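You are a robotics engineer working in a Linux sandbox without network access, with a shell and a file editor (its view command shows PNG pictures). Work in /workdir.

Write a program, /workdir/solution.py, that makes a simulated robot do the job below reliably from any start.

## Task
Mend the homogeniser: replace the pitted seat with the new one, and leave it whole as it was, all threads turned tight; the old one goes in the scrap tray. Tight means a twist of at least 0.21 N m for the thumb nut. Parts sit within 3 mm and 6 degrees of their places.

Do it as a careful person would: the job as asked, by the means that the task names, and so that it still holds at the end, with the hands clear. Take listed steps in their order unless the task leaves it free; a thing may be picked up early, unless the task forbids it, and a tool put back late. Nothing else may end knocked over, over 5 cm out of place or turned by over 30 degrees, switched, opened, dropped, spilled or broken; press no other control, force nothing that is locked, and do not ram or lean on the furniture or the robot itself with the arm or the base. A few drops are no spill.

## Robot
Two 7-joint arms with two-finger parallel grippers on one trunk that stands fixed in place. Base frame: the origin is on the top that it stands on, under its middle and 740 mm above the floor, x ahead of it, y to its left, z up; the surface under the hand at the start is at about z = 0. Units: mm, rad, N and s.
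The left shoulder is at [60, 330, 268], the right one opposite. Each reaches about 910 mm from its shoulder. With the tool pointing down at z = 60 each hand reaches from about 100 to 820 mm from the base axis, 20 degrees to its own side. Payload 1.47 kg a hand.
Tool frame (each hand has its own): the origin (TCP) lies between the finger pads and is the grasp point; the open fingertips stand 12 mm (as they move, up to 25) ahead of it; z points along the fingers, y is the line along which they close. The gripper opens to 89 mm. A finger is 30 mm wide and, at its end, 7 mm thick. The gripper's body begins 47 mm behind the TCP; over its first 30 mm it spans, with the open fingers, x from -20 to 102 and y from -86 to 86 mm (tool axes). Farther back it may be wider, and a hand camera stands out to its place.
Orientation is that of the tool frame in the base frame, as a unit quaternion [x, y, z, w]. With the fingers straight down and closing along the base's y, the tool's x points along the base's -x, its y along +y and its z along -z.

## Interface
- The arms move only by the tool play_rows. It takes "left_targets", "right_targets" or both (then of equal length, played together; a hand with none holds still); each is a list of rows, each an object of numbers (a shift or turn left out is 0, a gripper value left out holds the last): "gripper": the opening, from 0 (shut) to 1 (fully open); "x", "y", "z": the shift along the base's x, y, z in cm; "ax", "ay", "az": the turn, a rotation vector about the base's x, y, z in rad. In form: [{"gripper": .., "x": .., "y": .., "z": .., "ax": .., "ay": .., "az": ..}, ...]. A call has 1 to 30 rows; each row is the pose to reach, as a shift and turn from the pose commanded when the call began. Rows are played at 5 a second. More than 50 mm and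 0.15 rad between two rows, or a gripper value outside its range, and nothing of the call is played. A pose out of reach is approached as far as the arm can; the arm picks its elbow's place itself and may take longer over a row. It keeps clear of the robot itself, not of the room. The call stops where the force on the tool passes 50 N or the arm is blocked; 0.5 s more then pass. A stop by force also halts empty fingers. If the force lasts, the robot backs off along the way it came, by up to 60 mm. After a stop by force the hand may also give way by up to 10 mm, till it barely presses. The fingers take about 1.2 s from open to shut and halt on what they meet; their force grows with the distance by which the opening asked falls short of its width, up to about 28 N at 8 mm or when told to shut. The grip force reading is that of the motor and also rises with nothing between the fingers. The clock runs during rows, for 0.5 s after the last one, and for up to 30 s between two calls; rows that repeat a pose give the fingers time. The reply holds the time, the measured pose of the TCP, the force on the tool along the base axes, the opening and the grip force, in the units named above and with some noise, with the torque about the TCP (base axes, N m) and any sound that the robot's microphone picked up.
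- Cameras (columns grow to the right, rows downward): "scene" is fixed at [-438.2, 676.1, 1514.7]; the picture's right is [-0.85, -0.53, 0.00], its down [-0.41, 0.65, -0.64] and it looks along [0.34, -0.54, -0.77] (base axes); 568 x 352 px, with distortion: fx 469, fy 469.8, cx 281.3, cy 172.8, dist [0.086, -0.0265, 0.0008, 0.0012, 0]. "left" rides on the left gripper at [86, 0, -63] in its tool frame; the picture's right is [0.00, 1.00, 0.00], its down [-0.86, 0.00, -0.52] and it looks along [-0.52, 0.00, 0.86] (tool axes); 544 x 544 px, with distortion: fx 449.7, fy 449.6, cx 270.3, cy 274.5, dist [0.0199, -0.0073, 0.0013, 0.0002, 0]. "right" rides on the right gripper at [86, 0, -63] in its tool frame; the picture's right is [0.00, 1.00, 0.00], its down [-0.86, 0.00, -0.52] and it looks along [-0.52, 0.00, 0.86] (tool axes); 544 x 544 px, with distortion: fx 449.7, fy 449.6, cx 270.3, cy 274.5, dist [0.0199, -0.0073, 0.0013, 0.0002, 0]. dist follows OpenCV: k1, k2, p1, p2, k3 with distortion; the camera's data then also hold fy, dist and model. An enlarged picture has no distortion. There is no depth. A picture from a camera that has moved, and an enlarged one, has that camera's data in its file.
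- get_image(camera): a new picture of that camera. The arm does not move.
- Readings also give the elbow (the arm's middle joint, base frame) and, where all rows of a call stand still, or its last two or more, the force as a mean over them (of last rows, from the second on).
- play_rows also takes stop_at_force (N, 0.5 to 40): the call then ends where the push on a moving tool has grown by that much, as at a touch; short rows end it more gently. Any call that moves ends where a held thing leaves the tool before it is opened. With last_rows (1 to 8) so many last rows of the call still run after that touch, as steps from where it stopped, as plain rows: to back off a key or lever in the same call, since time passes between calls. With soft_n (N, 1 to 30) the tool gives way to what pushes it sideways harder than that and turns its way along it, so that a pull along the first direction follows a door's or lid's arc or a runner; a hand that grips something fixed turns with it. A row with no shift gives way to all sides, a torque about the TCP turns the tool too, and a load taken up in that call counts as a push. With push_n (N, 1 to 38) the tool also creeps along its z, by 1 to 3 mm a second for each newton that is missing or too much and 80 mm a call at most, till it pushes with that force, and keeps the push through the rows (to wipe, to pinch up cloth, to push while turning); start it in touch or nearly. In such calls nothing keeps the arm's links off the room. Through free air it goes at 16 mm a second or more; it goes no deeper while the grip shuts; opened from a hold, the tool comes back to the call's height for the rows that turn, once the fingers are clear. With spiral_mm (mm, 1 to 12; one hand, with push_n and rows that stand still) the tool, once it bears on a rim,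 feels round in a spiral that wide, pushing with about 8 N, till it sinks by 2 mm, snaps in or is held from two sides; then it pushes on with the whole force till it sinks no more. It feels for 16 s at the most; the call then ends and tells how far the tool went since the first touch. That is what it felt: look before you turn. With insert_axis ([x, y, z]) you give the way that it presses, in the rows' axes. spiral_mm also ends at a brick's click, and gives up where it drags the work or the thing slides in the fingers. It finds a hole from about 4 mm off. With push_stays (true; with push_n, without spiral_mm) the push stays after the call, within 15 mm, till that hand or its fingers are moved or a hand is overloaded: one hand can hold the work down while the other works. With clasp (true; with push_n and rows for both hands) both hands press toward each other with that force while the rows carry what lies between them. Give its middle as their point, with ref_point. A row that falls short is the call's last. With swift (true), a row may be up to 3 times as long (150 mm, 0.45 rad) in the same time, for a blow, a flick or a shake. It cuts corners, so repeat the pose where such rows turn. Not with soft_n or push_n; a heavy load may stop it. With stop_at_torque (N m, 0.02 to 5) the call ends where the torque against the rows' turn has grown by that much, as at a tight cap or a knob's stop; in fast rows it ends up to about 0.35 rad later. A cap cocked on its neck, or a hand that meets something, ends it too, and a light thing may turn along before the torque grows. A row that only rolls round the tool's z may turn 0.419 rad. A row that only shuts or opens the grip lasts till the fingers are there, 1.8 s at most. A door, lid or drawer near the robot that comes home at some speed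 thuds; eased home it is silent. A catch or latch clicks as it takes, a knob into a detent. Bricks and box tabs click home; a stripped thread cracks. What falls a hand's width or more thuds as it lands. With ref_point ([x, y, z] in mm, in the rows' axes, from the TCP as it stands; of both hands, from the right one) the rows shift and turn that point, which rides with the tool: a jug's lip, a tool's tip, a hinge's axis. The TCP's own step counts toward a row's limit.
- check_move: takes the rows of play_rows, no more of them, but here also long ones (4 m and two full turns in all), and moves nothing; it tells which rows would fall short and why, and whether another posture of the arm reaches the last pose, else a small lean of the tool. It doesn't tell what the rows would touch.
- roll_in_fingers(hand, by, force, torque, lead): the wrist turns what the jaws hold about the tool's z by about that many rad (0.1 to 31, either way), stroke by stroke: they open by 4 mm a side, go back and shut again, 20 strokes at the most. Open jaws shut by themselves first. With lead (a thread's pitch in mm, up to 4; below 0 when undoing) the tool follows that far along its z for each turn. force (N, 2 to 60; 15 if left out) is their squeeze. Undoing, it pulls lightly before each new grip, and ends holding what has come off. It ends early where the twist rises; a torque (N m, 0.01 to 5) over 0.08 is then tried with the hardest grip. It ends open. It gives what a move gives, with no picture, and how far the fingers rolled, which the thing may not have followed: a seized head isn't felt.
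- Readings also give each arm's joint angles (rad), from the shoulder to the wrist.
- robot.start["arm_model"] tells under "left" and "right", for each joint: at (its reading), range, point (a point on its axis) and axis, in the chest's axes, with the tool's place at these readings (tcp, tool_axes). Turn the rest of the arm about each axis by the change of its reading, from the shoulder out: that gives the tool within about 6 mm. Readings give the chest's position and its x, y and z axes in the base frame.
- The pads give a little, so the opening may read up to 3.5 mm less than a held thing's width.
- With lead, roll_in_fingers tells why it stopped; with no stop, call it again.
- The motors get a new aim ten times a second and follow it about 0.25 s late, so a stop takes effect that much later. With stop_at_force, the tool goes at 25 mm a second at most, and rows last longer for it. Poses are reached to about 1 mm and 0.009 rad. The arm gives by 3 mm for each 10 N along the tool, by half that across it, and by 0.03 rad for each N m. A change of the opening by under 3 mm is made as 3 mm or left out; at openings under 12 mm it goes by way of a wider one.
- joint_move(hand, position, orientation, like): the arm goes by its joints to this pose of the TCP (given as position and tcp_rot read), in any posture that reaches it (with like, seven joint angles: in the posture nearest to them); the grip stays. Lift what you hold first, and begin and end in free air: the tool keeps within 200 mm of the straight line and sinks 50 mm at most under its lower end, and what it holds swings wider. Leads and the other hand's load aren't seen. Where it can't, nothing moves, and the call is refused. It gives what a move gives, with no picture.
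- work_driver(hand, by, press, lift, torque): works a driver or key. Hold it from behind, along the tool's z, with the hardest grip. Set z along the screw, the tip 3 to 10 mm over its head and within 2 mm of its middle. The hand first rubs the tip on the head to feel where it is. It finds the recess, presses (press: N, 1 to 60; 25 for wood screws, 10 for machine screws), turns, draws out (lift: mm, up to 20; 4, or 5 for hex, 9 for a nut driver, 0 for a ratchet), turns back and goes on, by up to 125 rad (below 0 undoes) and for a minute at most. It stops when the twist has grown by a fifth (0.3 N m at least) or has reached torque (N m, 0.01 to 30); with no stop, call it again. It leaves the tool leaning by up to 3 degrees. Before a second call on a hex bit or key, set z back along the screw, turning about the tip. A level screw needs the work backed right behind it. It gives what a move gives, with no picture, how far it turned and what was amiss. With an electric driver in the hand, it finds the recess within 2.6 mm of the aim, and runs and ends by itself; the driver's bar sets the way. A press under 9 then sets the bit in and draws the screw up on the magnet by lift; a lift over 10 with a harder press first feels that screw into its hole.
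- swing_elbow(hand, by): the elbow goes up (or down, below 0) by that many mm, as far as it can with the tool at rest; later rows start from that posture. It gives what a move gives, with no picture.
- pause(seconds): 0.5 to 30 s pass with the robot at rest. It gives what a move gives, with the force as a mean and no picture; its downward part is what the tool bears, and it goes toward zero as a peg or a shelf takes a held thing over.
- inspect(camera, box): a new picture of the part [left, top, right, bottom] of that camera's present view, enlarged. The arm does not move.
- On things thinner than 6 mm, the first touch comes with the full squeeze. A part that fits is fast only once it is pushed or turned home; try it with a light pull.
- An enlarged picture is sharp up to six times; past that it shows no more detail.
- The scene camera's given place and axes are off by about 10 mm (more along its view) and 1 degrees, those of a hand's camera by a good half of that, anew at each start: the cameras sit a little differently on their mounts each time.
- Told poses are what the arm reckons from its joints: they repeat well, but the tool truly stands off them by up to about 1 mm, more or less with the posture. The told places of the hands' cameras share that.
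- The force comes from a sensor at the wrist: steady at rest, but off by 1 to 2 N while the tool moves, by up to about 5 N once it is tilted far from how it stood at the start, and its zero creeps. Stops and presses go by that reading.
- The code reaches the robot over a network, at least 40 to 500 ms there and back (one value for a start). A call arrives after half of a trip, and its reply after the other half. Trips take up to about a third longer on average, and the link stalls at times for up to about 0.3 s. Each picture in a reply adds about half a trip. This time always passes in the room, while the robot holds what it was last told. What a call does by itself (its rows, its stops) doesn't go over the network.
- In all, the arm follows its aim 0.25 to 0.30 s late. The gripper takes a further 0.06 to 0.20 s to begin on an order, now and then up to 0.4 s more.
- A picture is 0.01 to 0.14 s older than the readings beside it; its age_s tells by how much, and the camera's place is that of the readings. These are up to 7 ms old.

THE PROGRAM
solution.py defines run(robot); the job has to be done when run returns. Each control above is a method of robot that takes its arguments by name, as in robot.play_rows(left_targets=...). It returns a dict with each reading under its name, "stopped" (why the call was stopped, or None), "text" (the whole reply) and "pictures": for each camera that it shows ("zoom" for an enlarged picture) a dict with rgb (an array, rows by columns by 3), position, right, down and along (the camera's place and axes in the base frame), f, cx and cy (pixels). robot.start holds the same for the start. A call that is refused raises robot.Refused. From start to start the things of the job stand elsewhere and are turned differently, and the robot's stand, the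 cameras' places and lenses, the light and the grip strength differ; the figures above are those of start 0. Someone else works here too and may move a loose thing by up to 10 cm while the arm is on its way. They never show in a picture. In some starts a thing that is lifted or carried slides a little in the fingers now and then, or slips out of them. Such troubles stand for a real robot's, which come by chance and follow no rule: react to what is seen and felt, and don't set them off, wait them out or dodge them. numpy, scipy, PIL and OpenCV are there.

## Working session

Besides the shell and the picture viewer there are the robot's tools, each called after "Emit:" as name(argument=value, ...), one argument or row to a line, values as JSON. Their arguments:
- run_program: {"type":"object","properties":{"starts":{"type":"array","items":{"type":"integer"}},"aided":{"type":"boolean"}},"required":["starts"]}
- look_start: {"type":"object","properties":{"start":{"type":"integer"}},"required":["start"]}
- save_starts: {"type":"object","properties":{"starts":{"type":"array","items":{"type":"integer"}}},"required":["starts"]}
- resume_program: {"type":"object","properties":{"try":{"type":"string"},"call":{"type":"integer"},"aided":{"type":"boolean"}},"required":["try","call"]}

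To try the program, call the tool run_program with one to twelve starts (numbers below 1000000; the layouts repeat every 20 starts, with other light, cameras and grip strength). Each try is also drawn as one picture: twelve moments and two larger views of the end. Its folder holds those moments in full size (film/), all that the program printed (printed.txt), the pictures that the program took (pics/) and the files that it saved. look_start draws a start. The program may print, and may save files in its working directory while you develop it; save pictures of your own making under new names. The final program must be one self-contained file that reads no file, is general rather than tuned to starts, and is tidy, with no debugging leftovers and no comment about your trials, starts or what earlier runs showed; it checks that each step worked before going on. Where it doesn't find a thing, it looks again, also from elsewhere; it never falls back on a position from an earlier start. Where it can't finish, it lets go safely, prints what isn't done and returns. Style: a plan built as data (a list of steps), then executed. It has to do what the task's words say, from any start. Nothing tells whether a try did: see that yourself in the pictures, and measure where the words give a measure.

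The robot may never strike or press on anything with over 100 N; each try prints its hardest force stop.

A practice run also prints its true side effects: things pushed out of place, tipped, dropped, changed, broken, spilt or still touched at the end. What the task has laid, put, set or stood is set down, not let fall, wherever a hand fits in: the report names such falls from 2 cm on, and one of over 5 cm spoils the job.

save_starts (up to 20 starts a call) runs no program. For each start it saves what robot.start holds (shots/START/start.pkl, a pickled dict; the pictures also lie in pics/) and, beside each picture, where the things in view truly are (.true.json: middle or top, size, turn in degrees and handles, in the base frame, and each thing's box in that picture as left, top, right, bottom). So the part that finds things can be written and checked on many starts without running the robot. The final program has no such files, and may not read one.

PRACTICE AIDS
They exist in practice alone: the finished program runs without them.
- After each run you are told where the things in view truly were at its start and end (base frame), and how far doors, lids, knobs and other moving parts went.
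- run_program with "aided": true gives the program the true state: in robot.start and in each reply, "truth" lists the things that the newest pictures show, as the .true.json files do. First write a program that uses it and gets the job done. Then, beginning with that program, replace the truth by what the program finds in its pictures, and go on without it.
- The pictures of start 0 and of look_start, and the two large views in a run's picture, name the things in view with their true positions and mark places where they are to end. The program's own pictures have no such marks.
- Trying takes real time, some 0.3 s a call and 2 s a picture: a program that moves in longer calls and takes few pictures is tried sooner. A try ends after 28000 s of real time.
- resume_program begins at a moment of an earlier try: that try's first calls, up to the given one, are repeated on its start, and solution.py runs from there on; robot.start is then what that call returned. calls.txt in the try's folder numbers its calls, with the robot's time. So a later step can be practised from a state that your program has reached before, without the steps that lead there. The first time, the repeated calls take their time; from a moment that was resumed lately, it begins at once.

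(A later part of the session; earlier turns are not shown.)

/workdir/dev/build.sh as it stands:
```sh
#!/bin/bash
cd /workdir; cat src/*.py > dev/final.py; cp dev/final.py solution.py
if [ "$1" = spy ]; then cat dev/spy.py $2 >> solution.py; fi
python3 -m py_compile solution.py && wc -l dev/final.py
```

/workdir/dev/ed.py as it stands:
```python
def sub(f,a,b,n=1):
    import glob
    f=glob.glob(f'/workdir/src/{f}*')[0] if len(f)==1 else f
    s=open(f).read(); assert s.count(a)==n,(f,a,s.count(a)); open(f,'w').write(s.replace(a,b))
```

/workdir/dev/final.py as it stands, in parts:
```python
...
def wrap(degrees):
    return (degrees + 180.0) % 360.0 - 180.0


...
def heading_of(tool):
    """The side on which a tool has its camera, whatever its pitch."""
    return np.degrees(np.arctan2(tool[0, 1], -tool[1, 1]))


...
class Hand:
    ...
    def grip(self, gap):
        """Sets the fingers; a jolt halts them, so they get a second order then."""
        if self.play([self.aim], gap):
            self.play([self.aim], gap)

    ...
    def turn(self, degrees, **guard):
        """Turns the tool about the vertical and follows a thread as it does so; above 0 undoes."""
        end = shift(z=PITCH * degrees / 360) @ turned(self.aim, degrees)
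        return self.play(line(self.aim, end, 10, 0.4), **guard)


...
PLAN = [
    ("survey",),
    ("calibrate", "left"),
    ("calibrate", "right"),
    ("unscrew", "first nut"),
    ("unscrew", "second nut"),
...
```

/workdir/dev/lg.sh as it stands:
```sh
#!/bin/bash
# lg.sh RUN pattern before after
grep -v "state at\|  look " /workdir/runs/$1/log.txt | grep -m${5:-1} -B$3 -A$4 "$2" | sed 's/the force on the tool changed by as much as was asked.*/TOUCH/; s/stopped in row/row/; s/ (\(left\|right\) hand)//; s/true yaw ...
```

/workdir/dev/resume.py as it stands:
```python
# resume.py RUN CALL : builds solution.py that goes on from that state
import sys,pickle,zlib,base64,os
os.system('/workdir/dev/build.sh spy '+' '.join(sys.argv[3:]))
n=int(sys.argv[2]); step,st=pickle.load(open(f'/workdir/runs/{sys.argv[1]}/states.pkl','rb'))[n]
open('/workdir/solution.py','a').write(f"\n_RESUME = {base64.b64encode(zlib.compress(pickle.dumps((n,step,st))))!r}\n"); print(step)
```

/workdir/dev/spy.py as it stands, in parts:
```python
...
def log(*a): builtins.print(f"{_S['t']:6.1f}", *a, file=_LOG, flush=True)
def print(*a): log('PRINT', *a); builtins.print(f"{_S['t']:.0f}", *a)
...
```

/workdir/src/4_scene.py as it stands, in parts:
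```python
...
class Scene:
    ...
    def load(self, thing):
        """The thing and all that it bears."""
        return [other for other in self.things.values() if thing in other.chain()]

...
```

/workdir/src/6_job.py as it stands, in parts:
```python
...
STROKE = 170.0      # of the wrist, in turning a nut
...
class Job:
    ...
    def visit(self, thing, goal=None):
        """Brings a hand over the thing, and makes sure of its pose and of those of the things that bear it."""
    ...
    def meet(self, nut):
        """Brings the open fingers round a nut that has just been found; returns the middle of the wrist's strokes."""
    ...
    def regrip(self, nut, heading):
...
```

```bash
cd /workdir; echo == 58; W=210 dev/lg.sh 030_start58 "PRINT tighten" 9 22 1 | cut -c1-230; echo == 59; W=170 dev/lg.sh 030_start59 "PRINT take" 8 45 1 | grep -v CHECK | sed -E 's/ J\[[^]]*\]//; s/\[.head pan.*//'; echo == 57; grep "see pitted" runs/030_start57/log.txt | cut -c1-140
```

```text
== 58
1136.0 #601 l play1 [303.4,271.8,131.3] h-58 F[-4.3,-0.9,2.2] Tz0.11 g27.6 J[11,-39,3,167,2,52,-47] 
1137.0 #602 l play1 [303.4,271.8,131.3] h-63 F[-2.5,-1.1,0.8] Tz0.11 g27.6 J[12,-39,2,167,1,52,-50] 
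1138.0 #603 l play1 [303.3,271.8,131.3] h-67 F[-0.5,-1.1,0.8] Tz0.09 g27.6 J[12,-39,1,167,1,52,-54] 
1139.1 #604 l play1 [303.4,271.8,131.3] h-70 F[-5.5,-1.5,4.1] Tz0.02 g27.6 J[13,-39,1,167,0,52,-57] 
1140.1 #605 l play1 [303.3,271.8,131.3] h-79 F[-1.0,-1.3,0.7] Tz0.04 g27.6 J[15,-39,-1,167,-1,52,-64] 
1141.1 #606 l play1 [303.4,271.8,131.1] h-94 F[1.5,-2.1,0.8] Tz0.0 g27.6 J[18,-39,-5,167,-4,52,-77] 
1142.1 #607 l play1 [303.4,271.7,130.6] h-109 F[-0.6,-1.7,0.4] Tz0.14 g29.2 J[21,-39,-8,167,-6,52,-90] 
1143.4 #608 l play1 [303.4,271.8,130.6] h-109 F[-0.4,-0.5,0.5] Tz-0.02 g40.7 J[21,-39,-8,167,-6,52,-90] 
1146.2 #609 l play8 [303.2,270.7,131.4] h107 F[-0.8,-0.5,0.6] Tz-0.02 g40.7 J[101,-116,-60,158,-72,125,-175] ['left: row 7 (row 7: joint 2, 7 at its end (1 is at the shoulder); short by 1.0 mm and 0.227 rad)']
1146.2 PRINT tighten first nut: the left hand could not go on (out of reach)
1146.2 STEP free_hand cpu 136
1147.6 #610 l play1 [303.1,270.5,131.1] h107 F[-0.7,-0.7,0.5] Tz-0.02 g52.9 J[101,-116,-61,158,-72,125,-175] 
1148.6 #611 l play21 [302.7,269.4,132.0] h106 F[-0.6,-0.5,0.3] Tz-0.02 g52.9 J[102,-115,-60,158,-72,125,-175] ['left: row 1 (row 1: joint 2, 7 at its end (1 is at the shoulder); short by 1.0 mm and 0.087 rad)']
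1148.6 PRINT free hand : the left hand could not go on (out of reach)
1148.6 STEP free_hand cpu 136
1150.0 #612 l play1 [302.7,269.3,131.9] h106 F[-0.6,-0.6,0.4] Tz-0.03 g64.9 J[102,-115,-60,158,-72,125,-175] 
1151.1 #613 l play21 [302.7,269.3,131.9] h106 F[-0.8,-0.6,0.4] Tz-0.02 g64.9 J[102,-115,-60,158,-72,125,-176] ['left: row 1 (row 1: joint 2, 7 at its end (1 is at the shoulder); short by 1.0 mm and 0.087 rad)']
1151.1 PRINT free hand : the left hand could not go on (out of reach)
1151.1 STEP tighten first nut cpu 136
1158.3 #615 l play30 [314.5,427.9,263.1] h-139 F[-0.5,-0.8,0.5] Tz-0.03 g64.9 J[68,-85,-45,140,-50,113,-101] 
1165.1 #616 l play30 [327.3,592.1,388.1] h-20 F[-0.5,-0.6,0.5] Tz-0.03 g64.9 J[47,-51,-52,106,-39,107,-25] 
1167.0 #617 l play5 [329.6,619.6,400.5] h0 F[-0.8,-0.7,0.4] Tz-0.02 g64.9 J[45,-45,-55,100,-37,106,-12] 
1168.8 #618 l swin0 [330.2,619.1,400.0] h-0 F[-0.6,-0.8,0.6] Tz-0.02 g64.9 J[-1,-19,-36,103,-11,92,-37] ['left: row 1']
1176.1 #620 r play30 [305.2,-24.8,258.4] h55 F[-0.4,0.9,0.2] Tz0.0 g46.7 J[41,-16,9,129,3,67,-7] 
1179.7 #621 r play14 [295.5,232.6,190.8] h79 F[-0.4,1.1,0.7] Tz0.0 g46.7 J[55,30,16,84,-8,67,-8] 
1179.7 see block 0.82 (295.6,233.7,0.0 y79.0 t0.0) err [-0.4 0.7 -0.5] ty -101.0 tilt 0 
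1179.7 see first nut 0.73 (303.2,273.0,106.9 y79.0 t0.0) err [0.2 1. 0.4] ty 14.0 tilt 1 
1183.4 #624 r play6 [302.9,272.4,189.6] h99 F[-0.4,0.9,0.3] Tz0.0 g46.7 J[56,40,18,68,-11,74,-25] 
1184.6 #625 r play2 [303.1,272.7,157.5] h99 F[-0.5,0.8,0.9] Tz0.0 g46.7 J[56,41,18,72,-12,69,-24] 
1187.4 #626 r play10 [303.0,273.1,134.0] h99 F[-0.6,0.8,0.5] Tz0.0 g46.7 J[56,42,18,74,-12,66,-24] 
1189.0 #627 r play4 [302.3,273.2,133.8] h-176 F[-0.3,1.0,0.1] Tz0.0 g46.7 J[47,46,33,73,-25,69,-103] 
1190.4 #628 r play1 [302.6,272.5,134.4] h-177 F[-0.9,-1.9,0.5] Tz-0.03 g29.2 J[47,45,33,73,-25,69,-103] 
== 59
 512.6 see block 0.83 (156.3,72.7,0.0 y53.0 t0.0) err [-0.7 0.7 -0.5] ty -126.0 tilt 0 
 512.6 see guide 0.96 (156.2,72.4,29.1 y53.0 t0.3) err [-0.7 0.4 -0.9] ty -126.0 tilt 0 
 515.8 #242 r play1 [157.1,73.0,190.1] h53 F[-0.3,0.4,0.9] Tz-0.01 g55.4 
 517.1 #243 r play2 [157.3,72.7,143.0] h53 F[-0.1,1.2,0.8] Tz-0.01 g55.4 
 524.0 #244 r play30 [157.0,72.4,68.7] h53 F[-0.3,0.7,0.7] Tz-0.01 g55.4 
 525.1 #245 r play1 [157.3,72.5,66.4] h53 F[-0.3,0.7,0.8] Tz-0.02 g55.4 
 526.8 #246 r play1 [157.3,72.6,66.5] h53 F[0.0,0.9,0.9] Tz-0.02 g38.0 
 528.9 #247 r play21 [156.9,72.7,100.1] h53 F[-0.8,0.8,0.4] Tz-0.01 g20.5 row 8: the held thing left the tool; the commanded pose is now the ['hea
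 528.9 PRINT take off guide: the guide slipped out of the fingers
 528.9 STEP free_hand cpu 106
 530.5 #248 r play1 [156.9,72.8,100.0] h53 F[-0.5,0.9,0.7] Tz-0.02 g39.6 
 531.6 #249 r play1 [156.9,72.7,100.0] h53 F[-0.5,0.5,0.5] Tz-0.02 g39.6 
 534.1 #250 r play8 [156.4,72.7,190.8] h53 F[-0.4,0.5,0.7] Tz-0.01 g39.6 
 534.1 STEP take_off guide cpu 106
 536.0 #252 r play1 [156.4,72.7,190.4] h53 F[-0.6,0.4,0.8] Tz-0.01 g56.4 
 536.0 see block 0.87 (156.6,72.9,0.0 y53.0 t0.0) err [-0.4 0.9 -0.5] ty -126.0 tilt 0 
 536.0 see guide 0.03 (98.3,-2.8,0.0 y94.0 t0.0) err [-58.7 -74.8 -30. ] ty -127.0 tilt 0 
 536.0 see guide 0.00 
 536.0 see guide 0.19 (144.1,88.5,49.2 y56.7 t19.6) err [-8.7 14.4 18.4] ty -127.0 tilt 0 
 536.0 see guide 0.95 (156.3,72.4,28.9 y52.5 t0.2) err [-0.7 0.5 -1.1] ty -127.0 tilt 0 
 551.5 #255 r play1 [156.4,72.7,190.4] h52 F[-0.9,0.8,0.3] Tz-0.01 g62.4 
 552.8 #256 r play2 [156.5,72.1,141.1] h52 F[-0.6,0.6,0.2] Tz-0.01 g62.4 
 559.8 #257 r play30 [156.6,72.2,69.0] h52 F[-0.5,0.8,1.1] Tz-0.02 g62.4 
 560.8 #258 r play1 [156.7,72.4,67.0] h52 F[-0.5,1.0,0.9] Tz-0.01 g62.4 
 562.7 #259 r play1 [156.7,72.4,67.0] h52 F[-1.3,-0.5,5.2] Tz-0.03 g38.0 
 565.2 #260 r play21 [156.9,72.7,110.7] h52 F[-0.7,0.8,0.7] Tz-0.01 g20.5 row 10: the held thing left the tool; the commanded pose is now th ['head
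 565.2 PRINT take off guide: the guide slipped out of the fingers
 565.2 STEP free_hand cpu 120
 566.7 #261 r play1 [157.1,72.7,110.7] h52 F[-0.5,1.0,0.9] Tz-0.01 g39.6 
 567.8 #262 r play1 [157.0,72.7,110.7] h52 F[-0.8,0.8,0.7] Tz-0.01 g39.6 
 570.0 #263 r play7 [156.5,72.7,189.6] h52 F[-0.7,0.7,0.8] Tz-0.01 g39.6 
 570.0 STEP take_off guide cpu 120
 572.0 #265 r play1 [156.6,72.7,189.4] h53 F[-0.6,0.5,1.0] Tz-0.01 g56.4 
 572.0 see block 0.88 (156.8,72.7,0.0 y53.0 t0.0) err [-0.2 0.7 -0.5] ty -126.0 tilt 0 
 572.0 see guide 0.02 (97.2,-4.6,0.0 y106.0 t0.0) err [-58.8 -76.6 -30. ] ty -126.0 tilt 0 
 572.0 see guide 0.00 
 572.0 see guide 0.20 (160.5,78.8,37.8 y10.3 t2.1) err [4.2 6.4 7.8] ty -126.0 tilt 0 
 572.0 see guide 0.92 (155.8,72.4,29.1 y53.0 t0.1) err [-0.2 0.4 -0.9] ty -126.0 tilt 0 
 588.9 #268 r play1 [156.6,72.7,189.4] h53 F[-0.7,0.8,0.9] Tz-0.01 g62.4 
 590.1 #269 r play2 [155.5,72.7,141.6] h53 F[-0.4,1.2,0.5] Tz-0.02 g62.4 
 597.0 #270 r play30 [156.4,73.0,69.1] h53 F[-0.5,0.7,1.1] Tz-0.01 g62.4 
 598.1 #271 r play1 [156.4,72.5,66.7] h53 F[-0.6,0.9,0.8] Tz-0.01 g62.4 
 600.0 #272 r play1 [156.4,72.4,66.7] h53 F[-0.4,0.0,1.8] Tz0.0 g38.0 
 605.0 #273 r play21 [156.0,72.7,167.1] h53 F[-0.5,1.2,-1.3] Tz-0.01 g38.0 
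 610.1 #276 r play17 [340.7,-39.7,67.4] h53 F[-0.7,0.9,-1.2] Tz-0.01 g38.0 
 610.1 see guide 0.97 (339.6,-40.0,29.9 y52.6 t0.2) err [-0.4 -0. -1.1] ty -127.0 tilt 0 HELD
 612.6 #278 r play3 [340.3,-39.5,49.8] h53 F[-0.7,0.8,-1.4] Tz-0.01 g38.0 
 614.9 #279 r play8 [340.8,-39.8,37.0] h53 F[-0.8,1.7,-1.8] Tz-0.01 g38.0 row 7: TOUCH
 616.4 #280 r play1 [341.0,-39.5,37.3] h53 F[-0.7,1.1,0.6] Tz-0.01 g55.4 
 618.1 #281 r play4 [340.4,-39.5,76.3] h53 F[-0.5,1.4,0.4] Tz-0.01 g55.4 
 620.0 #283 r play3 [340.3,-39.5,129.8] h53 F[-0.2,1.0,0.6] Tz-0.02 g55.4 
 620.0 see guide 0.62 (340.4,-39.5,-0.0 y52.7 t0.0) err [-0.6 0.5 -0. ] ty -127.0 tilt 0 
 620.0 see guide 0.00 
 620.0 STEP scrap pitted seat cpu 138
== 57
 551.8     see pitted seat 0.80 (122.9,-25.7,24.1 y-91.5 t0.0) err [-1.1  1.3  0.1] true yaw -91.0 tilt 0 
 572.9     see pitted seat 0.95 (341.6,-155.9,31.5 y37.4 t0.7) err [-1.3  0.2 -2.5] true yaw -143.0 tilt 0 HELD
 582.2     see pitted seat 0.81 (345.7,-153.1,4.0 y37.2 t0.0) err [0.7 1.9 0. ] true yaw -143.0 tilt 0 
```

View /workdir/runs/030_start57/film.png

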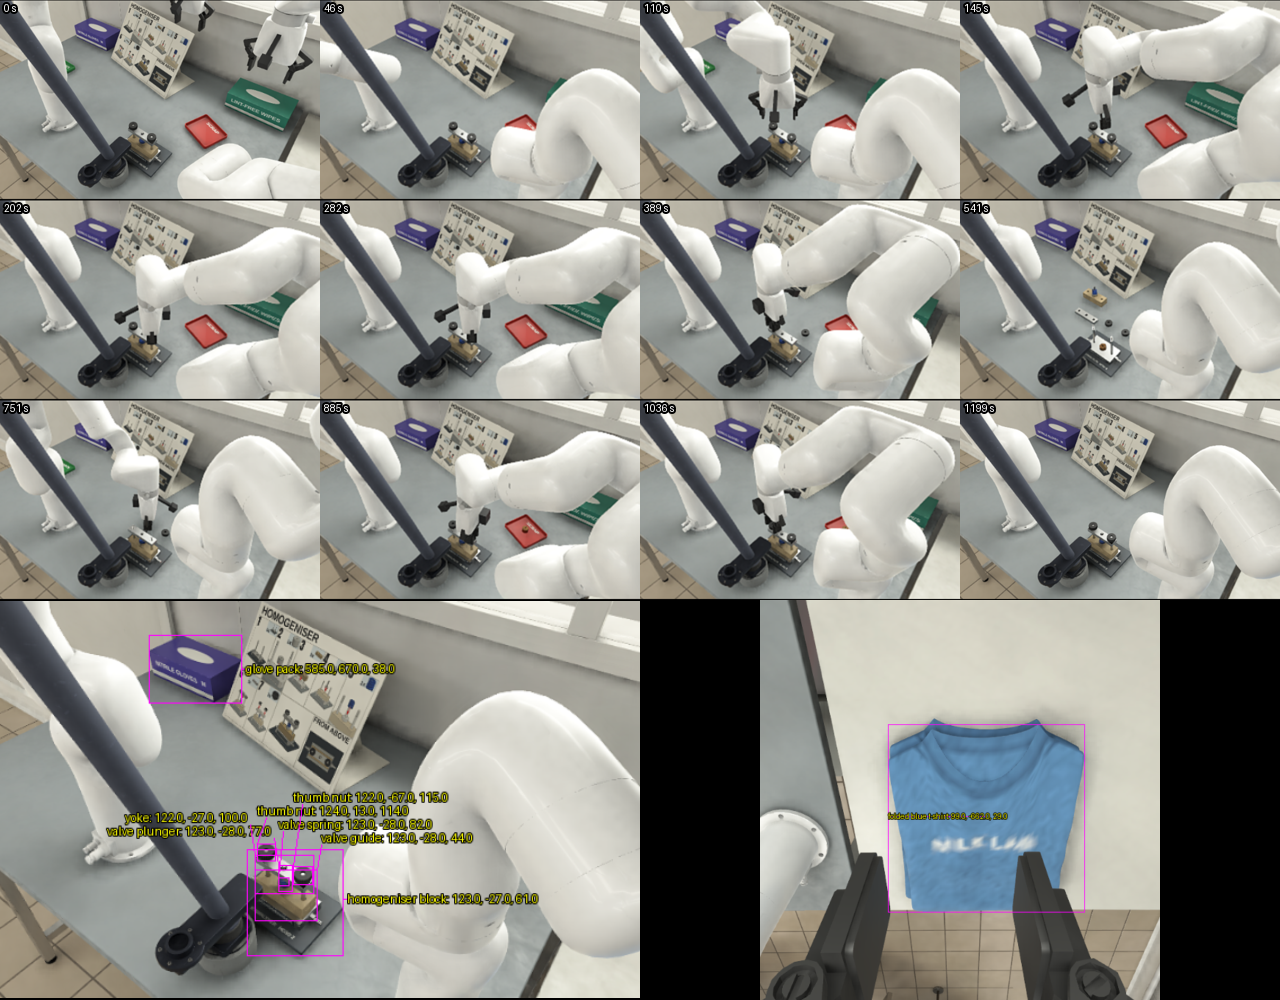

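```bash
cd /workdir; cat > dev/tw.sh <<'EOF'
#!/bin/bash
awk '/STEP tighten/{p=1; printf "\n%s %s: ", $3,$4} /STEP inspect/{p=0} p && /Tz/ {match($0,/h-?[0-9]+ F/); h=substr($0,RSTART+1,RLENGTH-3); match($0,/Tz[^ ]*/); t=substr($0,RSTART+2,RLENGTH-2); match($0,/ g[0-9.]+/); g=substr($0,RSTART+2,RLENGTH-2); if (g<35) printf "%s/%s ", h, t; else printf "o"}' /workdir/runs/$1/log.txt; echo
EOF
chmod +x dev/tw.sh; dev/tw.sh 030_start58; grep -n -i -E "50 N|passed|force on the tool pass|overload" runs/030_start59/log.txt | cut -c1-260; grep -n -E "stop" runs/030_start59/log.txt | grep -v -E "changed by as much|left the tool|torque grew" | cut -c1-260
```

```text
tighten second: ooooo54/-0.04 53/0.0 50/0.0 44/-0.02 31/-0.05 17/-0.01 1/-0.06 -13/0.0 -28/0.0 -43/0.0 -59/-0.05 -73/0.0 -88/-0.05 -103/0.0 -119/-0.06 oo54/-0.02 53/-0.01 50/0.0 44/-0.05 32/0.0 17/-0.05 2/-0.06 -13/0.0 -28/-0.02 -43/0.0 -58/0.01 -73/0.03 -88/0.07 -103/0.16 -107/0.15 -111/0.16 -115/0.02 -123/0.07 oo54/-0.06 53/0.02 50/0.18 46/0.04 38/0.0 23/0.02 8/-0.05 -7/0.02 -22/0.05 -37/0.02 -52/0.04 -67/0.02 -82/0.06 -97/0.46 o
tighten first: ooooo72/0.06 70/0.08 66/-0.04 59/0.1 54/0.0 46/0.08 42/0.08 38/0.08 34/0.1 30/0.09 26/0.07 18/0.07 3/-0.02 -12/0.03 -27/0.12 -30/0.09 -35/0.09 -39/0.07 -47/0.1 -50/0.11 -55/0.15 -58/0.11 -63/0.11 -67/0.09 -70/0.02 -79/0.04 -94/0.0 -109/0.14 oooooo
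tighten first: oooooooooo-177/-0.03 -178/0.17 178/0.12 174/0.02 167/0.64 o
tighten second: ooooooo54/0.11 54/0.51 o
248: 502.9   #232 r play8 [221.3,-120.4,25.4] h53 F[-0.8,0.7,-2.0] Tz-0.01 g26.1 J[30,-12,27,170,16,21,-12] stopped in row 8 (right hand): the force on the tool passed its limit at 50 N (the reading ['head pan, tilt: [-0.244, 1.175]']
248: 502.9   #232 r play8 [221.3,-120.4,25.4] h53 F[-0.8,0.7,-2.0] Tz-0.01 g26.1 J[30,-12,27,170,16,21,-12] stopped in row 8 (right hand): the force on the tool passed its limit at 50 N (the reading ['head pan, tilt: [-0.244, 1.175]']
366: 728.6   #328 l play1 [156.8,72.6,56.6] h-126 F[-0.1,0.5,2.0] Tz-0.01 g24.1 J[61,-18,10,168,6,29,-61] stopped in row 1 (left hand): it sank and bears again, or is held from two sides; the comm ['the left tool went since the first touch: [-0.3, 2.1, -5.9]',
432: 843.1   #377 l play1 [157.6,74.7,119.3] h-126 F[0.2,0.0,-1.0] Tz-0.03 g26.1 J[58,-32,12,165,9,46,-64] stopped in row 1 (left hand): it sank and bears again, or is held from two sides; the comm ['the left tool went since the first touch: [-0.6, 1.8, -5.1]'
457: 883.1   #398 l play1 [133.1,40.4,140.6] h-36 F[-0.1,-0.6,1.1] Tz-0.01 g29.0 J[49,-30,27,157,18,51,25] stopped in row 1 (left hand): it sank and bears again, or is held from two sides; the comm ['the left tool went since the first touch: [-0.6, 2.4, -7.6]'
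```

```bash
cd /workdir; tail -8 dev/tip.py; grep -B0 -A1 "state at call" runs/029_start44/log.txt | grep -E "state|STEP" | paste - - | sed -n '4,5p;19,22p'; cat > /tmp/x.py <<'EOF'

def _probe(job, name, way):
    nut = job.things[name]; job.visit(nut); hand = job.hand; middle = job.meet(nut); job.regrip(nut, middle); out = []
    sign = 1 if way == 'undo' else -1
    for step in [0.7] * 8 + [2] * 8 + [6] * 8 if sign > 0 else [0.7] * 10:
        hand.turn(sign * step); L = _S['truth'].get('thumb nut', [])
        t = min(L, key=lambda t: np.linalg.norm(nut.centre - t['centre']))
        out.append(f"{wrap(heading_of(hand.pose) - middle):.0f}/{hand.twist}/{t['yaw']:.0f}")
    print(name, way, ' '.join(out)); hand.grip(nut.width + 18)
Job.probe = _probe
_EXTRA = ((("probe", "second nut", "undo"), ("probe", "first nut", "undo")), 0)
EOF
grep "state at" runs/029_start44/log.txt | awk '{print $NF}' | tr '\n' ' '
```

```text
    thing = job.things[name]; job.visit(thing); hand = job.hand; a = thing.pose[:3, 2]; lean = np.degrees(np.arctan2(a[1], a[0]))
    for h in (lean, lean + 180):
        if job.try_travel(pointing_down(*thing.centre[:2], 75, h, -10), 60): hand.look(); log('END', h)
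Job.tip, Job.ends, _TIPTURN = _tip, _ends, 85
def _insert(before, *steps):
    k = PLAN.index(before); PLAN[k:k] = steps
def _resumed_with(*steps, stop=None):
    global _EXTRA; _EXTRA = (steps, stop)
 151.4    state at call 52	 151.4 STEP unscrew first nut cpu 93
 296.4    state at call 127	 296.4 STEP unscrew second nut cpu 95
1146.9    state at call 560	1146.9 STEP tighten first nut cpu 133
1176.7    state at call 578	1176.7 STEP tighten second nut cpu 134
1207.2    state at call 598	1207.2 STEP inspect yoke first nut second nut cpu 135
0 18 34 52 127 203 224 245 267 296 316 319 322 345 364 383 460 512 560 578 598 
```

```bash
cd /workdir; python3 dev/resume.py 029_start44 52 /tmp/x.py
```

```text
1475 dev/final.py
('unscrew', 'first nut')
```

Emit:
resume_program(
  try="029_start44",
  call=52,
  aided=true,
)

```text
start 44: the program ran to its end; ended at 257 s after 72 calls; force stops 0; side effects: none; picture: runs/031_start44/film.png
truly, at the start (base frame, mm): homogeniser block middle [326.0, -195.0, 61.0], turned -59.0 degrees; new seat middle [348.0, 379.0, 13.0], turned -91.0 degrees; valve guide middle [326.0, -195.0, 44.0], turned -59.0 degrees; valve plunger middle [326.0, -195.0, 77.0], turned -59.0 degrees; valve spring middle [326.0, -195.0, 82.0], turned -59.0 degrees; yoke middle [326.0, -195.0, 100.0], turned -59.0 degrees; thumb nut middle [305.0, -161.0, 114.0], turned -59.0 degrees; thumb nut middle [347.0, -230.0, 114.0], turned -59.0 degrees; scrap top [376.0, -442.0, 4.0], turned -55.0 degrees; scrap tray middle [376.0, -442.0, 9.0], turned -55.0 degrees; leaflet middle [552.0, 26.0, 133.0], turned -86.0 degrees; wipes pack middle [635.0, -520.0, 38.0], turned -90.0 degrees
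truly, at the end (base frame, mm): homogeniser block middle [326.0, -195.0, 61.0], turned -59.0 degrees; new seat middle [348.0, 379.0, 13.0], turned -91.0 degrees; valve guide middle [326.0, -195.0, 44.0], turned -59.0 degrees; valve plunger middle [325.0, -195.0, 77.0], turned -58.0 degrees; valve spring middle [325.0, -195.0, 82.0], turned -59.0 degrees; yoke middle [325.0, -195.0, 100.0], turned -58.0 degrees; thumb nut middle [305.0, -161.0, 115.0], turned 9.0 degrees; thumb nut middle [347.0, -230.0, 115.0], turned 11.0 degrees; scrap top [376.0, -442.0, 4.0], turned -55.0 degrees; scrap tray middle [376.0, -442.0, 9.0], turned -55.0 degrees
199 second nut undo 0/-0.2/-59 1/-0.27/-58 1/-0.31/-58 2/-0.26/-57 3/-0.31/-56 3/-0.32/-56 4/-0.31/-55 5/-0.31/-54 7/-0.3/-52 9/-0.29/-51 11/-0.24/-48 13/-0.19/-47 15/-0.19/-45 17/-0.19/-42 19/-0.15/-41 21/-0.11/-39 27/-0.05/-33 34/-0.02/-26 39/-0.03/-21 46/-0.03/-14 51/-0.02/-9 57/-0.02/-2 64/-0.03/4 69/-0.04/9
250 first nut undo 0/-0.26/-59 1/-0.3/-58 1/-0.29/-57 2/-0.29/-57 3/-0.28/-56 3/-0.28/-56 4/-0.3/-55 5/-0.3/-54 7/-0.29/-52 9/-0.27/-50 11/-0.25/-48 13/-0.2/-46 15/-0.19/-44 17/-0.18/-42 19/-0.14/-40 21/-0.12/-38 28/-0.04/-32 34/-0.03/-26 40/-0.02/-19 46/-0.03/-13 51/-0.03/-8 57/-0.02/-2 64/-0.03/5 69/-0.03/11
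257 The homogeniser is mended.
```

```bash
cd /workdir; python3 dev/resume.py 029_start44 598 /tmp/x.py
```

```text
1475 dev/final.py
('inspect', 'yoke', 'first nut', 'second nut')
```

Emit:
resume_program(
  try="029_start44",
  call=598,
  aided=true,
)

```text
start 44: the program ran to its end; ended at 1337 s after 81 calls; force stops 0; side effects: none; picture: runs/032_start44/film.png
truly, at the start (base frame, mm): homogeniser block middle [326.0, -195.0, 61.0], turned -59.0 degrees; new seat middle [348.0, 379.0, 13.0], turned -91.0 degrees; valve guide middle [326.0, -195.0, 44.0], turned -59.0 degrees; valve plunger middle [326.0, -195.0, 77.0], turned -59.0 degrees; valve spring middle [326.0, -195.0, 82.0], turned -59.0 degrees; yoke middle [326.0, -195.0, 100.0], turned -59.0 degrees; thumb nut middle [305.0, -161.0, 114.0], turned -59.0 degrees; thumb nut middle [347.0, -230.0, 114.0], turned -59.0 degrees; scrap top [376.0, -442.0, 4.0], turned -55.0 degrees; scrap tray middle [376.0, -442.0, 9.0], turned -55.0 degrees; leaflet middle [552.0, 26.0, 133.0], turned -86.0 degrees; wipes pack middle [635.0, -520.0, 38.0], turned -90.0 degrees
truly, at the end (base frame, mm): homogeniser block middle [326.0, -195.0, 61.0], turned -59.0 degrees; new seat middle [326.0, -195.0, 33.0], turned -142.0 degrees; valve guide middle [326.0, -196.0, 44.0], turned -58.0 degrees; valve plunger middle [326.0, -195.0, 77.0], turned -61.0 degrees; valve spring middle [326.0, -195.0, 82.0], turned -62.0 degrees; yoke middle [340.0, -1.0, 6.0], turned -59.0 degrees; thumb nut middle [440.0, -299.0, 9.0], turned 64.0 degrees; thumb nut middle [347.0, -229.0, 115.0], turned 67.0 degrees; pitted seat middle [377.0, -443.0, 13.0], turned -25.0 degrees; scrap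 top [376.0, -442.0, 4.0], turned -55.0 degrees; scrap tray middle [376.0, -442.0, 9.0], turned -55.0 degrees
1284 second nut undo 1/-0.01/-5 2/-0.01/-4 2/-0.01/-3 3/-0.01/-3 3/0.0/-2 4/-0.01/-1 5/-0.01/0 6/-0.01/0 8/-0.01/2 10/-0.01/4 11/-0.02/6 13/-0.02/8 16/-0.01/10 17/-0.01/12 20/-0.01/14 21/-0.01/16 28/-0.01/22 34/-0.01/28 39/0.0/34 46/-0.01/40 52/-0.01/46 58/-0.01/52 63/-0.01/58 70/-0.01/64
1330 first nut undo 0/-0.15/11 1/-0.19/11 2/-0.16/11 2/-0.17/11 3/-0.15/11 4/-0.18/11 5/-0.14/11 5/-0.12/11 7/-0.1/11 9/-0.06/11 12/-0.02/11 13/-0.18/12 15/-0.16/14 17/-0.12/16 19/-0.11/18 21/-0.07/20 28/-0.02/26 33/-0.02/32 40/-0.02/38 46/-0.01/44 52/-0.04/50 57/-0.03/55 63/-0.03/61 69/-0.02/67
1337 The homogeniser is mended.
```

View /workdir/runs/032_start44/film.png

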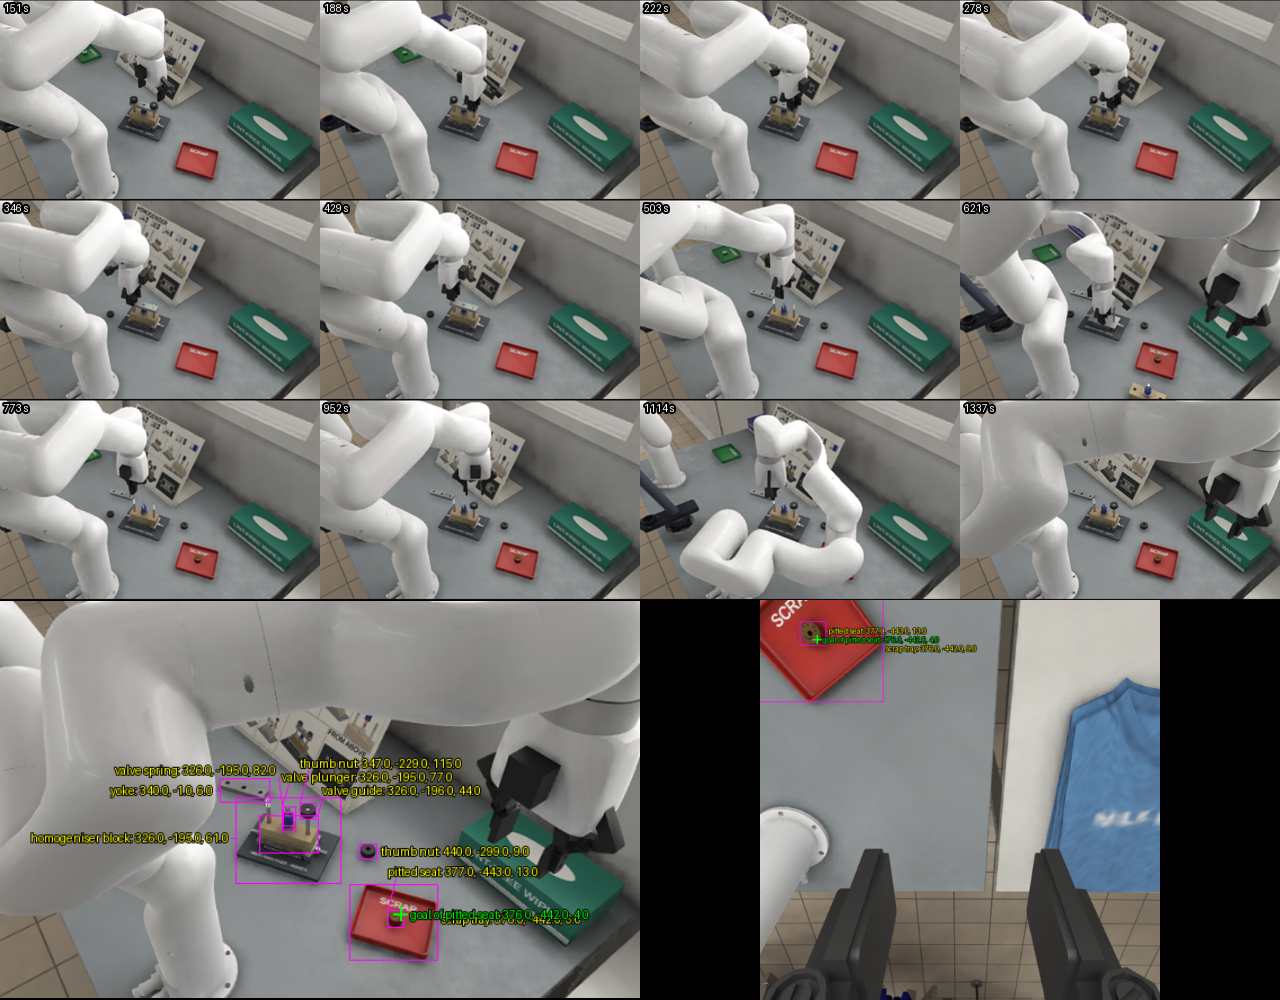

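```bash
cd /workdir; grep -E "see |STEP" runs/032_start44/log.txt | cut -c1-150; grep -E "#" runs/032_start44/log.txt | tail -32 | head -14 | cut -c1-120
```

```text
1211.0     see block 0.83 (326.1,-195.1,0.0 y-58.4 t0.0) err [ 0.1 -0.1 -0.5] true yaw -59.0 tilt 0 
1211.0     see second nut 0.01 (305.0,-161.0,116.8 y-58.4 t0.0) err [-42.   68.   11.3] true yaw 11.0 tilt 0 
1211.0     see second nut 0.31 (365.3,-47.0,-0.0 y-58.4 t0.0) err [  18.3  182.  -105.5] true yaw 11.0 tilt 0 
1211.0     see second nut 0.21 (363.4,-39.8,17.0 y121.6 t180.0) err [  16.4  189.2 -105.5] true yaw 11.0 tilt 0 
1211.0     see second nut 0.19 (310.3,-222.3,31.6 y-178.6 t43.3) err [-42.5   6.2 -76.2] true yaw 11.0 tilt 0 
1211.0     see second nut 0.01 (305.0,-161.0,116.8 y-58.4 t0.0) err [-42.   68.   11.3] true yaw 11.0 tilt 0 
1240.8     see second nut 0.97 (441.0,-299.4,-0.0 y-58.4 t0.0) err [ 0.   0.6 -0.5] true yaw -5.0 tilt 0 
1240.8     see second nut 0.09 (305.1,-161.1,101.0 y-58.4 t0.0) err [-41.9  67.9  -4.5] true yaw 11.0 tilt 0 
1247.4     see second nut 0.90 (440.7,-299.7,-0.0 y-58.4 t0.0) err [-0.3  0.3 -0.5] true yaw -5.0 tilt 0 
1291.4     see block 0.88 (326.4,-195.2,0.0 y-58.5 t0.0) err [ 0.4 -0.2 -0.5] true yaw -59.0 tilt 0 
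1291.4     see first nut 0.75 (347.2,-229.4,107.2 y-58.5 t0.0) err [ 0.2 -0.4  1.7] true yaw 11.0 tilt 0 
1291.4   #645 r play24 [326.1,-194.3,190.2] h-58 F[0.6,-1.5,-0.6] Tz-0.01 g47.6 J[33,-33,-5,153,-4,59,89]  
1297.9   #648 r play20 [347.5,-229.2,190.0] h19 F[0.6,-1.5,-0.6] Tz-0.01 g47.6 J[47,-34,-26,151,-16,61,14]  
1299.2   #649 r play2 [346.9,-229.1,158.0] h19 F[0.6,-1.4,-0.6] Tz-0.01 g47.6 J[47,-31,-27,155,-16,54,13]  
1302.0   #650 r play10 [347.4,-229.1,134.7] h19 F[0.4,-1.5,-0.6] Tz0.0 g47.6 J[46,-28,-28,157,-17,49,13]  
1303.0   #651 r play1 [347.4,-229.0,134.8] h19 F[0.5,-1.5,-0.4] Tz0.0 g47.6 J[46,-28,-28,157,-17,49,13]  
1304.7   #652 r play1 [347.6,-229.5,134.9] h19 F[2.7,-3.6,-0.4] Tz0.02 g29.6 J[46,-28,-28,157,-17,49,13]  
1305.7   #653 r play1 [347.5,-229.5,134.9] h19 F[2.8,-3.4,-0.4] Tz-0.15 g29.6 J[46,-28,-28,157,-17,49,13]  
1306.7   #654 r play1 [347.4,-229.5,134.9] h20 F[2.7,-3.6,-0.3] Tz-0.19 g29.6 J[46,-28,-28,157,-17,49,12]  
1307.8   #655 r play1 [347.3,-229.5,134.9] h21 F[2.9,-3.9,-0.5] Tz-0.16 g29.6 J[47,-28,-28,157,-17,49,12]  
1308.8   #656 r play1 [347.1,-229.6,134.9] h22 F[2.8,-4.1,-0.6] Tz-0.17 g29.2 J[47,-28,-28,157,-17,49,11]  
1309.8   #657 r play1 [346.9,-229.6,134.8] h22 F[2.9,-4.1,-0.6] Tz-0.15 g29.2 J[47,-28,-28,157,-17,49,10]  
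1310.9   #658 r play1 [347.0,-229.6,134.8] h23 F[0.6,-2.3,-0.1] Tz-0.18 g29.2 J[47,-28,-29,157,-17,49,10]  
1311.9   #659 r play1 [347.1,-229.6,134.9] h24 F[0.9,-1.7,-0.6] Tz-0.14 g29.2 J[47,-28,-29,157,-17,49,9]  
1313.0   #660 r play1 [346.9,-229.6,134.8] h25 F[2.7,-3.6,-0.6] Tz-0.12 g29.2 J[47,-28,-29,157,-17,49,8]  
```

```bash
cd /workdir; r=029_start44; awk '/STEP fit yoke/{p=1} /STEP run_down first/{p=0} p' runs/$r/log.txt | grep -E "STEP|see (first|second|yoke)|TOUCH|stopped|SPIRAL" | sed -E 's/ J\[[^]]*\]//' | cut -c1-150; awk '/STEP run_down first/{p=1} /STEP tighten/{p=0} p' runs/$r/log.txt | grep -E "STEP|play[78].* g(2|3[0-2])" | sed -E 's/.*\[[^,]*,[^,]*,([^]]*)\] h[^ ]* F\[[^,]*,[^,]*,([^]]*)\] Tz([^ ]*).*/\1:\2:\3/' | tr '\n' ' '
```

```text
 694.1 STEP fit yoke cpu 117
 708.0     see yoke 0.92 (340.6,-0.6,-0.0 y-58.6 t0.0) err [ 0.6  0.4 -0. ] true yaw -59.0 tilt 0 
 724.3     see yoke 0.90 (327.6,-197.1,126.3 y-58.4 t0.5) err [ 1.6 -1.  -1.7] true yaw -59.0 tilt 0 HELD
 730.2   #337 r play17 [324.5,-194.9,130.9] h121 F[-0.2,-1.5,-2.9] Tz-0.03 g25.8 stopped in row 11 (right hand): the force on the tool changed by as m
 732.1   #338 r play8 [325.4,-194.2,126.3] h121 F[-0.6,-1.9,-1.7] Tz-0.03 g25.8 stopped in row 5 (right hand): the force on the tool changed by as muc
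 735.7 SPIRAL
 735.7   #339 r play1 [325.4,-195.1,119.6] h121 F[-0.5,-0.7,-2.1] Tz-0.02 g25.8 stopped in row 1 (right hand): it sank and bears again, or is held fro
 750.4     see yoke 0.90 (325.5,-194.3,93.0 y-58.6 t0.4) err [-0.5  0.7 -1. ] true yaw -59.0 tilt 0 
 750.4 STEP fit second nut cpu 121
 756.6     see second nut 0.90 (440.6,-299.5,-0.0 y0.0 t0.0) err [-0.4  0.5 -0.5] true yaw -5.0 tilt 0 
 773.6     see second nut 0.85 (304.5,-161.1,126.6 y31.5 t0.4) err [-1.6 -0.2 -0.9] true yaw 26.0 tilt 0 HELD
 778.7   #359 r play10 [305.7,-161.1,140.4] h31 F[-0.6,-1.3,0.0] Tz-0.04 g29.6 stopped in row 9 (right hand): the force on the tool changed by as much
 788.0     see second nut 0.77 (305.1,-161.3,113.6 y-58.4 t0.0) err [ 0.1 -0.3  0.1] true yaw 26.0 tilt 0 
 788.0 STEP fit first nut cpu 123
 794.3     see first nut 0.89 (239.9,-79.3,-0.0 y60.0 t0.0) err [-0.1 -0.3 -0.5] true yaw 25.0 tilt 0 
 810.0     see first nut 0.84 (347.2,-229.5,128.4 y31.3 t0.7) err [ 0.1 -0.6 -0.1] true yaw 0.0 tilt 1 HELD
 815.0   #378 r play10 [347.0,-230.0,140.6] h31 F[-0.4,-1.2,0.1] Tz0.01 g28.9 stopped in row 9 (right hand): the force on the tool changed by as much 
 824.3     see first nut 0.75 (346.8,-229.6,114.0 y-58.6 t0.0) err [-0.2  0.4  0.5] true yaw 1.0 tilt 0 
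 824.3 STEP run_down first nut cpu 126 140.5:0.9:0.02 140.4:0.6:0.02 139.4:0.7:0.02 139.0:-0.3:0.0 138.4:0.5:0.02 137.9:0.4:0.02 136.7:0.8:0.01 137.3:2.6:0.01 135.8:1.3:0.02 135.4:0.2:-0.03 134.5:0.9:0.01 134.0:1.2:-0.04 133.2:1.5:-0.04 133.8:-0.5:0.01 132.9:-0.4:0.01  973.6 STEP run_down second nut cpu 129 140.6:-0.4:0.0 140.0:-0.5:-0.01 139.7:-0.5:0.01 138.9:-0.5:0.0 138.1:-0.5:0.01 137.8:-0.5:0.01 137.1:-0.3:0.02 136.7:-0.4:0.01 135.6:-0.5:-0.02 135.4:-0.2:-0.06 
```

```bash
cd /workdir; cat > /tmp/n.py <<'EOF'
import pickle,glob,sys,numpy as np
for r in sorted(glob.glob('/workdir/runs/02[579]_*')+glob.glob('/workdir/runs/030_*')):
    try: S=pickle.load(open(r+'/log.pkl','rb'))
    except Exception as e: continue
    s=S[-1]
    if not s['tag'].startswith('inspect'): continue
    out=[]
    for name in ('first nut','second nut'):
        seq=[]
        for sh in S:
            if not sh['tag'].startswith(('run_down','tighten','inspect')): continue
            p=s['belief'][name][1][:3,3]; L=sh['truth'].get('thumb nut',[])
            t=min(L,key=lambda t:np.linalg.norm(np.array(t['centre'][:2])-p[:2]))
            if np.linalg.norm(np.array(t['centre'][:2])-p[:2])<10:
                k=f"{t['centre'][2]:.0f}/{t['yaw']:.0f}"
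                if not seq or seq[-1]!=k: seq.append(k)
        out.append(' '.join(seq))
    print(r[-11:], ' | '.join(out), 'yoke', s['truth']['yoke'][0]['tilt'])
EOF
python3 /tmp/n.py; python3 -c "
import pickle; S=pickle.load(open('/workdir/runs/029_start44/log.pkl','rb')); print(S[-1]['truth']['thumb nut'], S[-1]['truth']['yoke'])"
```

```text
025_start20 122/89 115/-27 115/-20 115/-108 | 122/158 115/-39 114/-47 114/-40 yoke 1
025_start25 122/-124 116/-54 115/24 115/-33 | 122/-25 115/73 114/-160 114/-157 114/-158 yoke 1
025_start26 122/131 114/124 114/116 | 122/-109 114/-132 114/-158 yoke 0
025_start30 122/-59 115/82 115/41 | 122/135 115/-105 114/10 114/12 114/8 yoke 1
025_start32 122/-146 114/173 114/168 | 122/-22 115/30 114/-41 114/-47 yoke 0
025_start34 122/-112 115/149 115/56 115/57 | 122/170 115/68 114/-12 114/-8 114/-10 yoke 1
025_start36 122/-46 114/121 114/123 114/125 114/124 | 122/-104 116/-135 115/100 115/94 yoke 1
027_start29 122/125 115/179 115/-180 114/138 114/139 | 122/87 114/41 114/6 yoke 0
027_start31 122/43 115/124 115/125 114/69 | 122/-55 115/-14 114/-147 114/-145 114/-148 yoke 0
027_start33 122/113 115/-176 114/131 | 122/-95 115/-6 114/176 114/177 yoke 0
027_start35 122/-12 114/-53 114/-62 | 122/-13 115/49 114/-28 114/-33 yoke 0
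027_start37 122/59 114/75 114/76 114/56 | 122/-163 115/-62 114/143 114/137 114/136 yoke 0
029_start40 122/68 115/-131 115/-173 | 122/151 115/-72 114/11 114/14 114/11 yoke 1
029_start41 122/111 115/-132 115/155 | 122/24 114/60 114/-75 114/-73 yoke 0
029_start42 122/-135 115/-6 115/-36 | 122/149 115/-142 114/18 114/19 114/18 yoke 1
029_start43 122/-128 114/145 114/148 114/147 | 122/5 115/117 114/28 114/21 yoke 0
029_start44 122/1 114/-18 113/60 113/61 113/59 | 122/26 116/-159 116/111 116/112 116/99 yoke 2
029_start45 122/-88 115/37 115/38 115/-21 115/-20 | 122/41 114/62 114/-78 114/-75 114/-78 yoke 0
029_start46 122/70 115/161 115/163 115/103 | 122/-16 115/59 114/-105 114/-103 114/-104 yoke 0
029_start47 122/68 115/1 115/-50 115/-49 | 122/16 115/-169 114/169 114/171 114/168 yoke 1
029_start48 122/155 115/32 115/-37 | 122/-125 115/-66 114/66 114/67 114/66 yoke 1
030_start49 122/-48 115/-137 115/144 | 122/34 116/-179 114/-153 114/-151 114/-152 yoke 1
030_start50 122/23 115/136 115/137 115/77 | 122/98 115/-61 114/-8 114/-5 114/-6 yoke 0
030_start51 122/71 115/-123 115/-118 115/-177 | 122/-92 114/170 114/160 114/123 114/127 114/126 yoke 1
030_start52 122/-68 114/-108 114/-107 114/-111 | 122/145 114/172 114/125 114/121 yoke 0
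030_start53 122/160 115/24 115/44 115/42 115/45 | 122/133 115/-23 114/-131 114/-135 yoke 1
030_start54 122/-59 115/59 115/-4 | 122/-133 115/-29 114/118 114/122 114/121 yoke 0
030_start55 122/75 115/157 115/158 115/131 | 122/151 114/75 114/51 114/50 yoke 0
030_start56 122/-89 114/-105 114/-107 | 122/0 114/-9 114/-41 114/-45 yoke 0
030_start57 122/93 115/-135 115/170 | 122/-59 114/-34 114/-178 114/-177 114/-179 yoke 0
030_start58 122/52 115/152 115/173 115/14 | 122/113 115/10 114/-106 114/-96 yoke 0
030_start59 122/175 114/107 | 122/154 115/-62 114/157 114/146 yoke 0
030_start70 122/-60 115/130 114/129 114/130 114/126 114/127 | 122/161 116/146 115/-26 115/-25 115/-33 yoke 1
[{'name': 'thumb nut', 'centre': [305.0, -161.0, 116.0], 'size': [30.0, 30.0, 17.0], 'yaw': 99.0, 'tilt': 0, 'foot_top_z': [107.0, 124.0]}, {'name': 'thumb nut', 'centre': [347.0, -230.0, 113.0], 'size': [30.0, 30.0, 17.0], 'yaw': 59.0, 'tilt': 0, 'foot_top_z': [105.0, 122.0]}] [{'name': 'yoke', 'centre': [327.0, -196.0, 100.0], 'size': [106.0, 26.0, 12.0], 'yaw': -59.0, 'tilt': 2, 'foot_top_z': [92.0, 108.0]}]
```

```bash
cd /workdir; cat > /tmp/e.py <<'EOF'
import sys; sys.path.insert(0,'/workdir/dev')
from ed import sub
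sub('6','            while gone < STROKE:\n','            while gone + step < STROKE:\n')
EOF
python3 /tmp/e.py; cat > dev/probe.py <<'EOF'

def _probe(job, name):
    nut = job.things[name]; job.visit(nut); hand = job.hand; middle = job.meet(nut); job.regrip(nut, middle); out = []
    for step in [1] * 6 + [2] * 10 + [5] * 4 + [10] * 3:
        hand.turn(step); L = _S['truth'].get('thumb nut', [])
        t = min(L, key=lambda t: np.linalg.norm(nut.centre - t['centre']))
        out.append(f"{wrap(heading_of(hand.pose) - middle):.0f}/{-hand.twist}/{t['yaw']:.0f}")
    print(name, t['centre'][2], ' '.join(out)); hand.grip(nut.width + 18)
Job.probe = _probe
PLAN += [("probe", "second nut"), ("probe", "first nut")]
EOF
dev/build.sh spy dev/probe.py
```

```text
1475 dev/final.py
```

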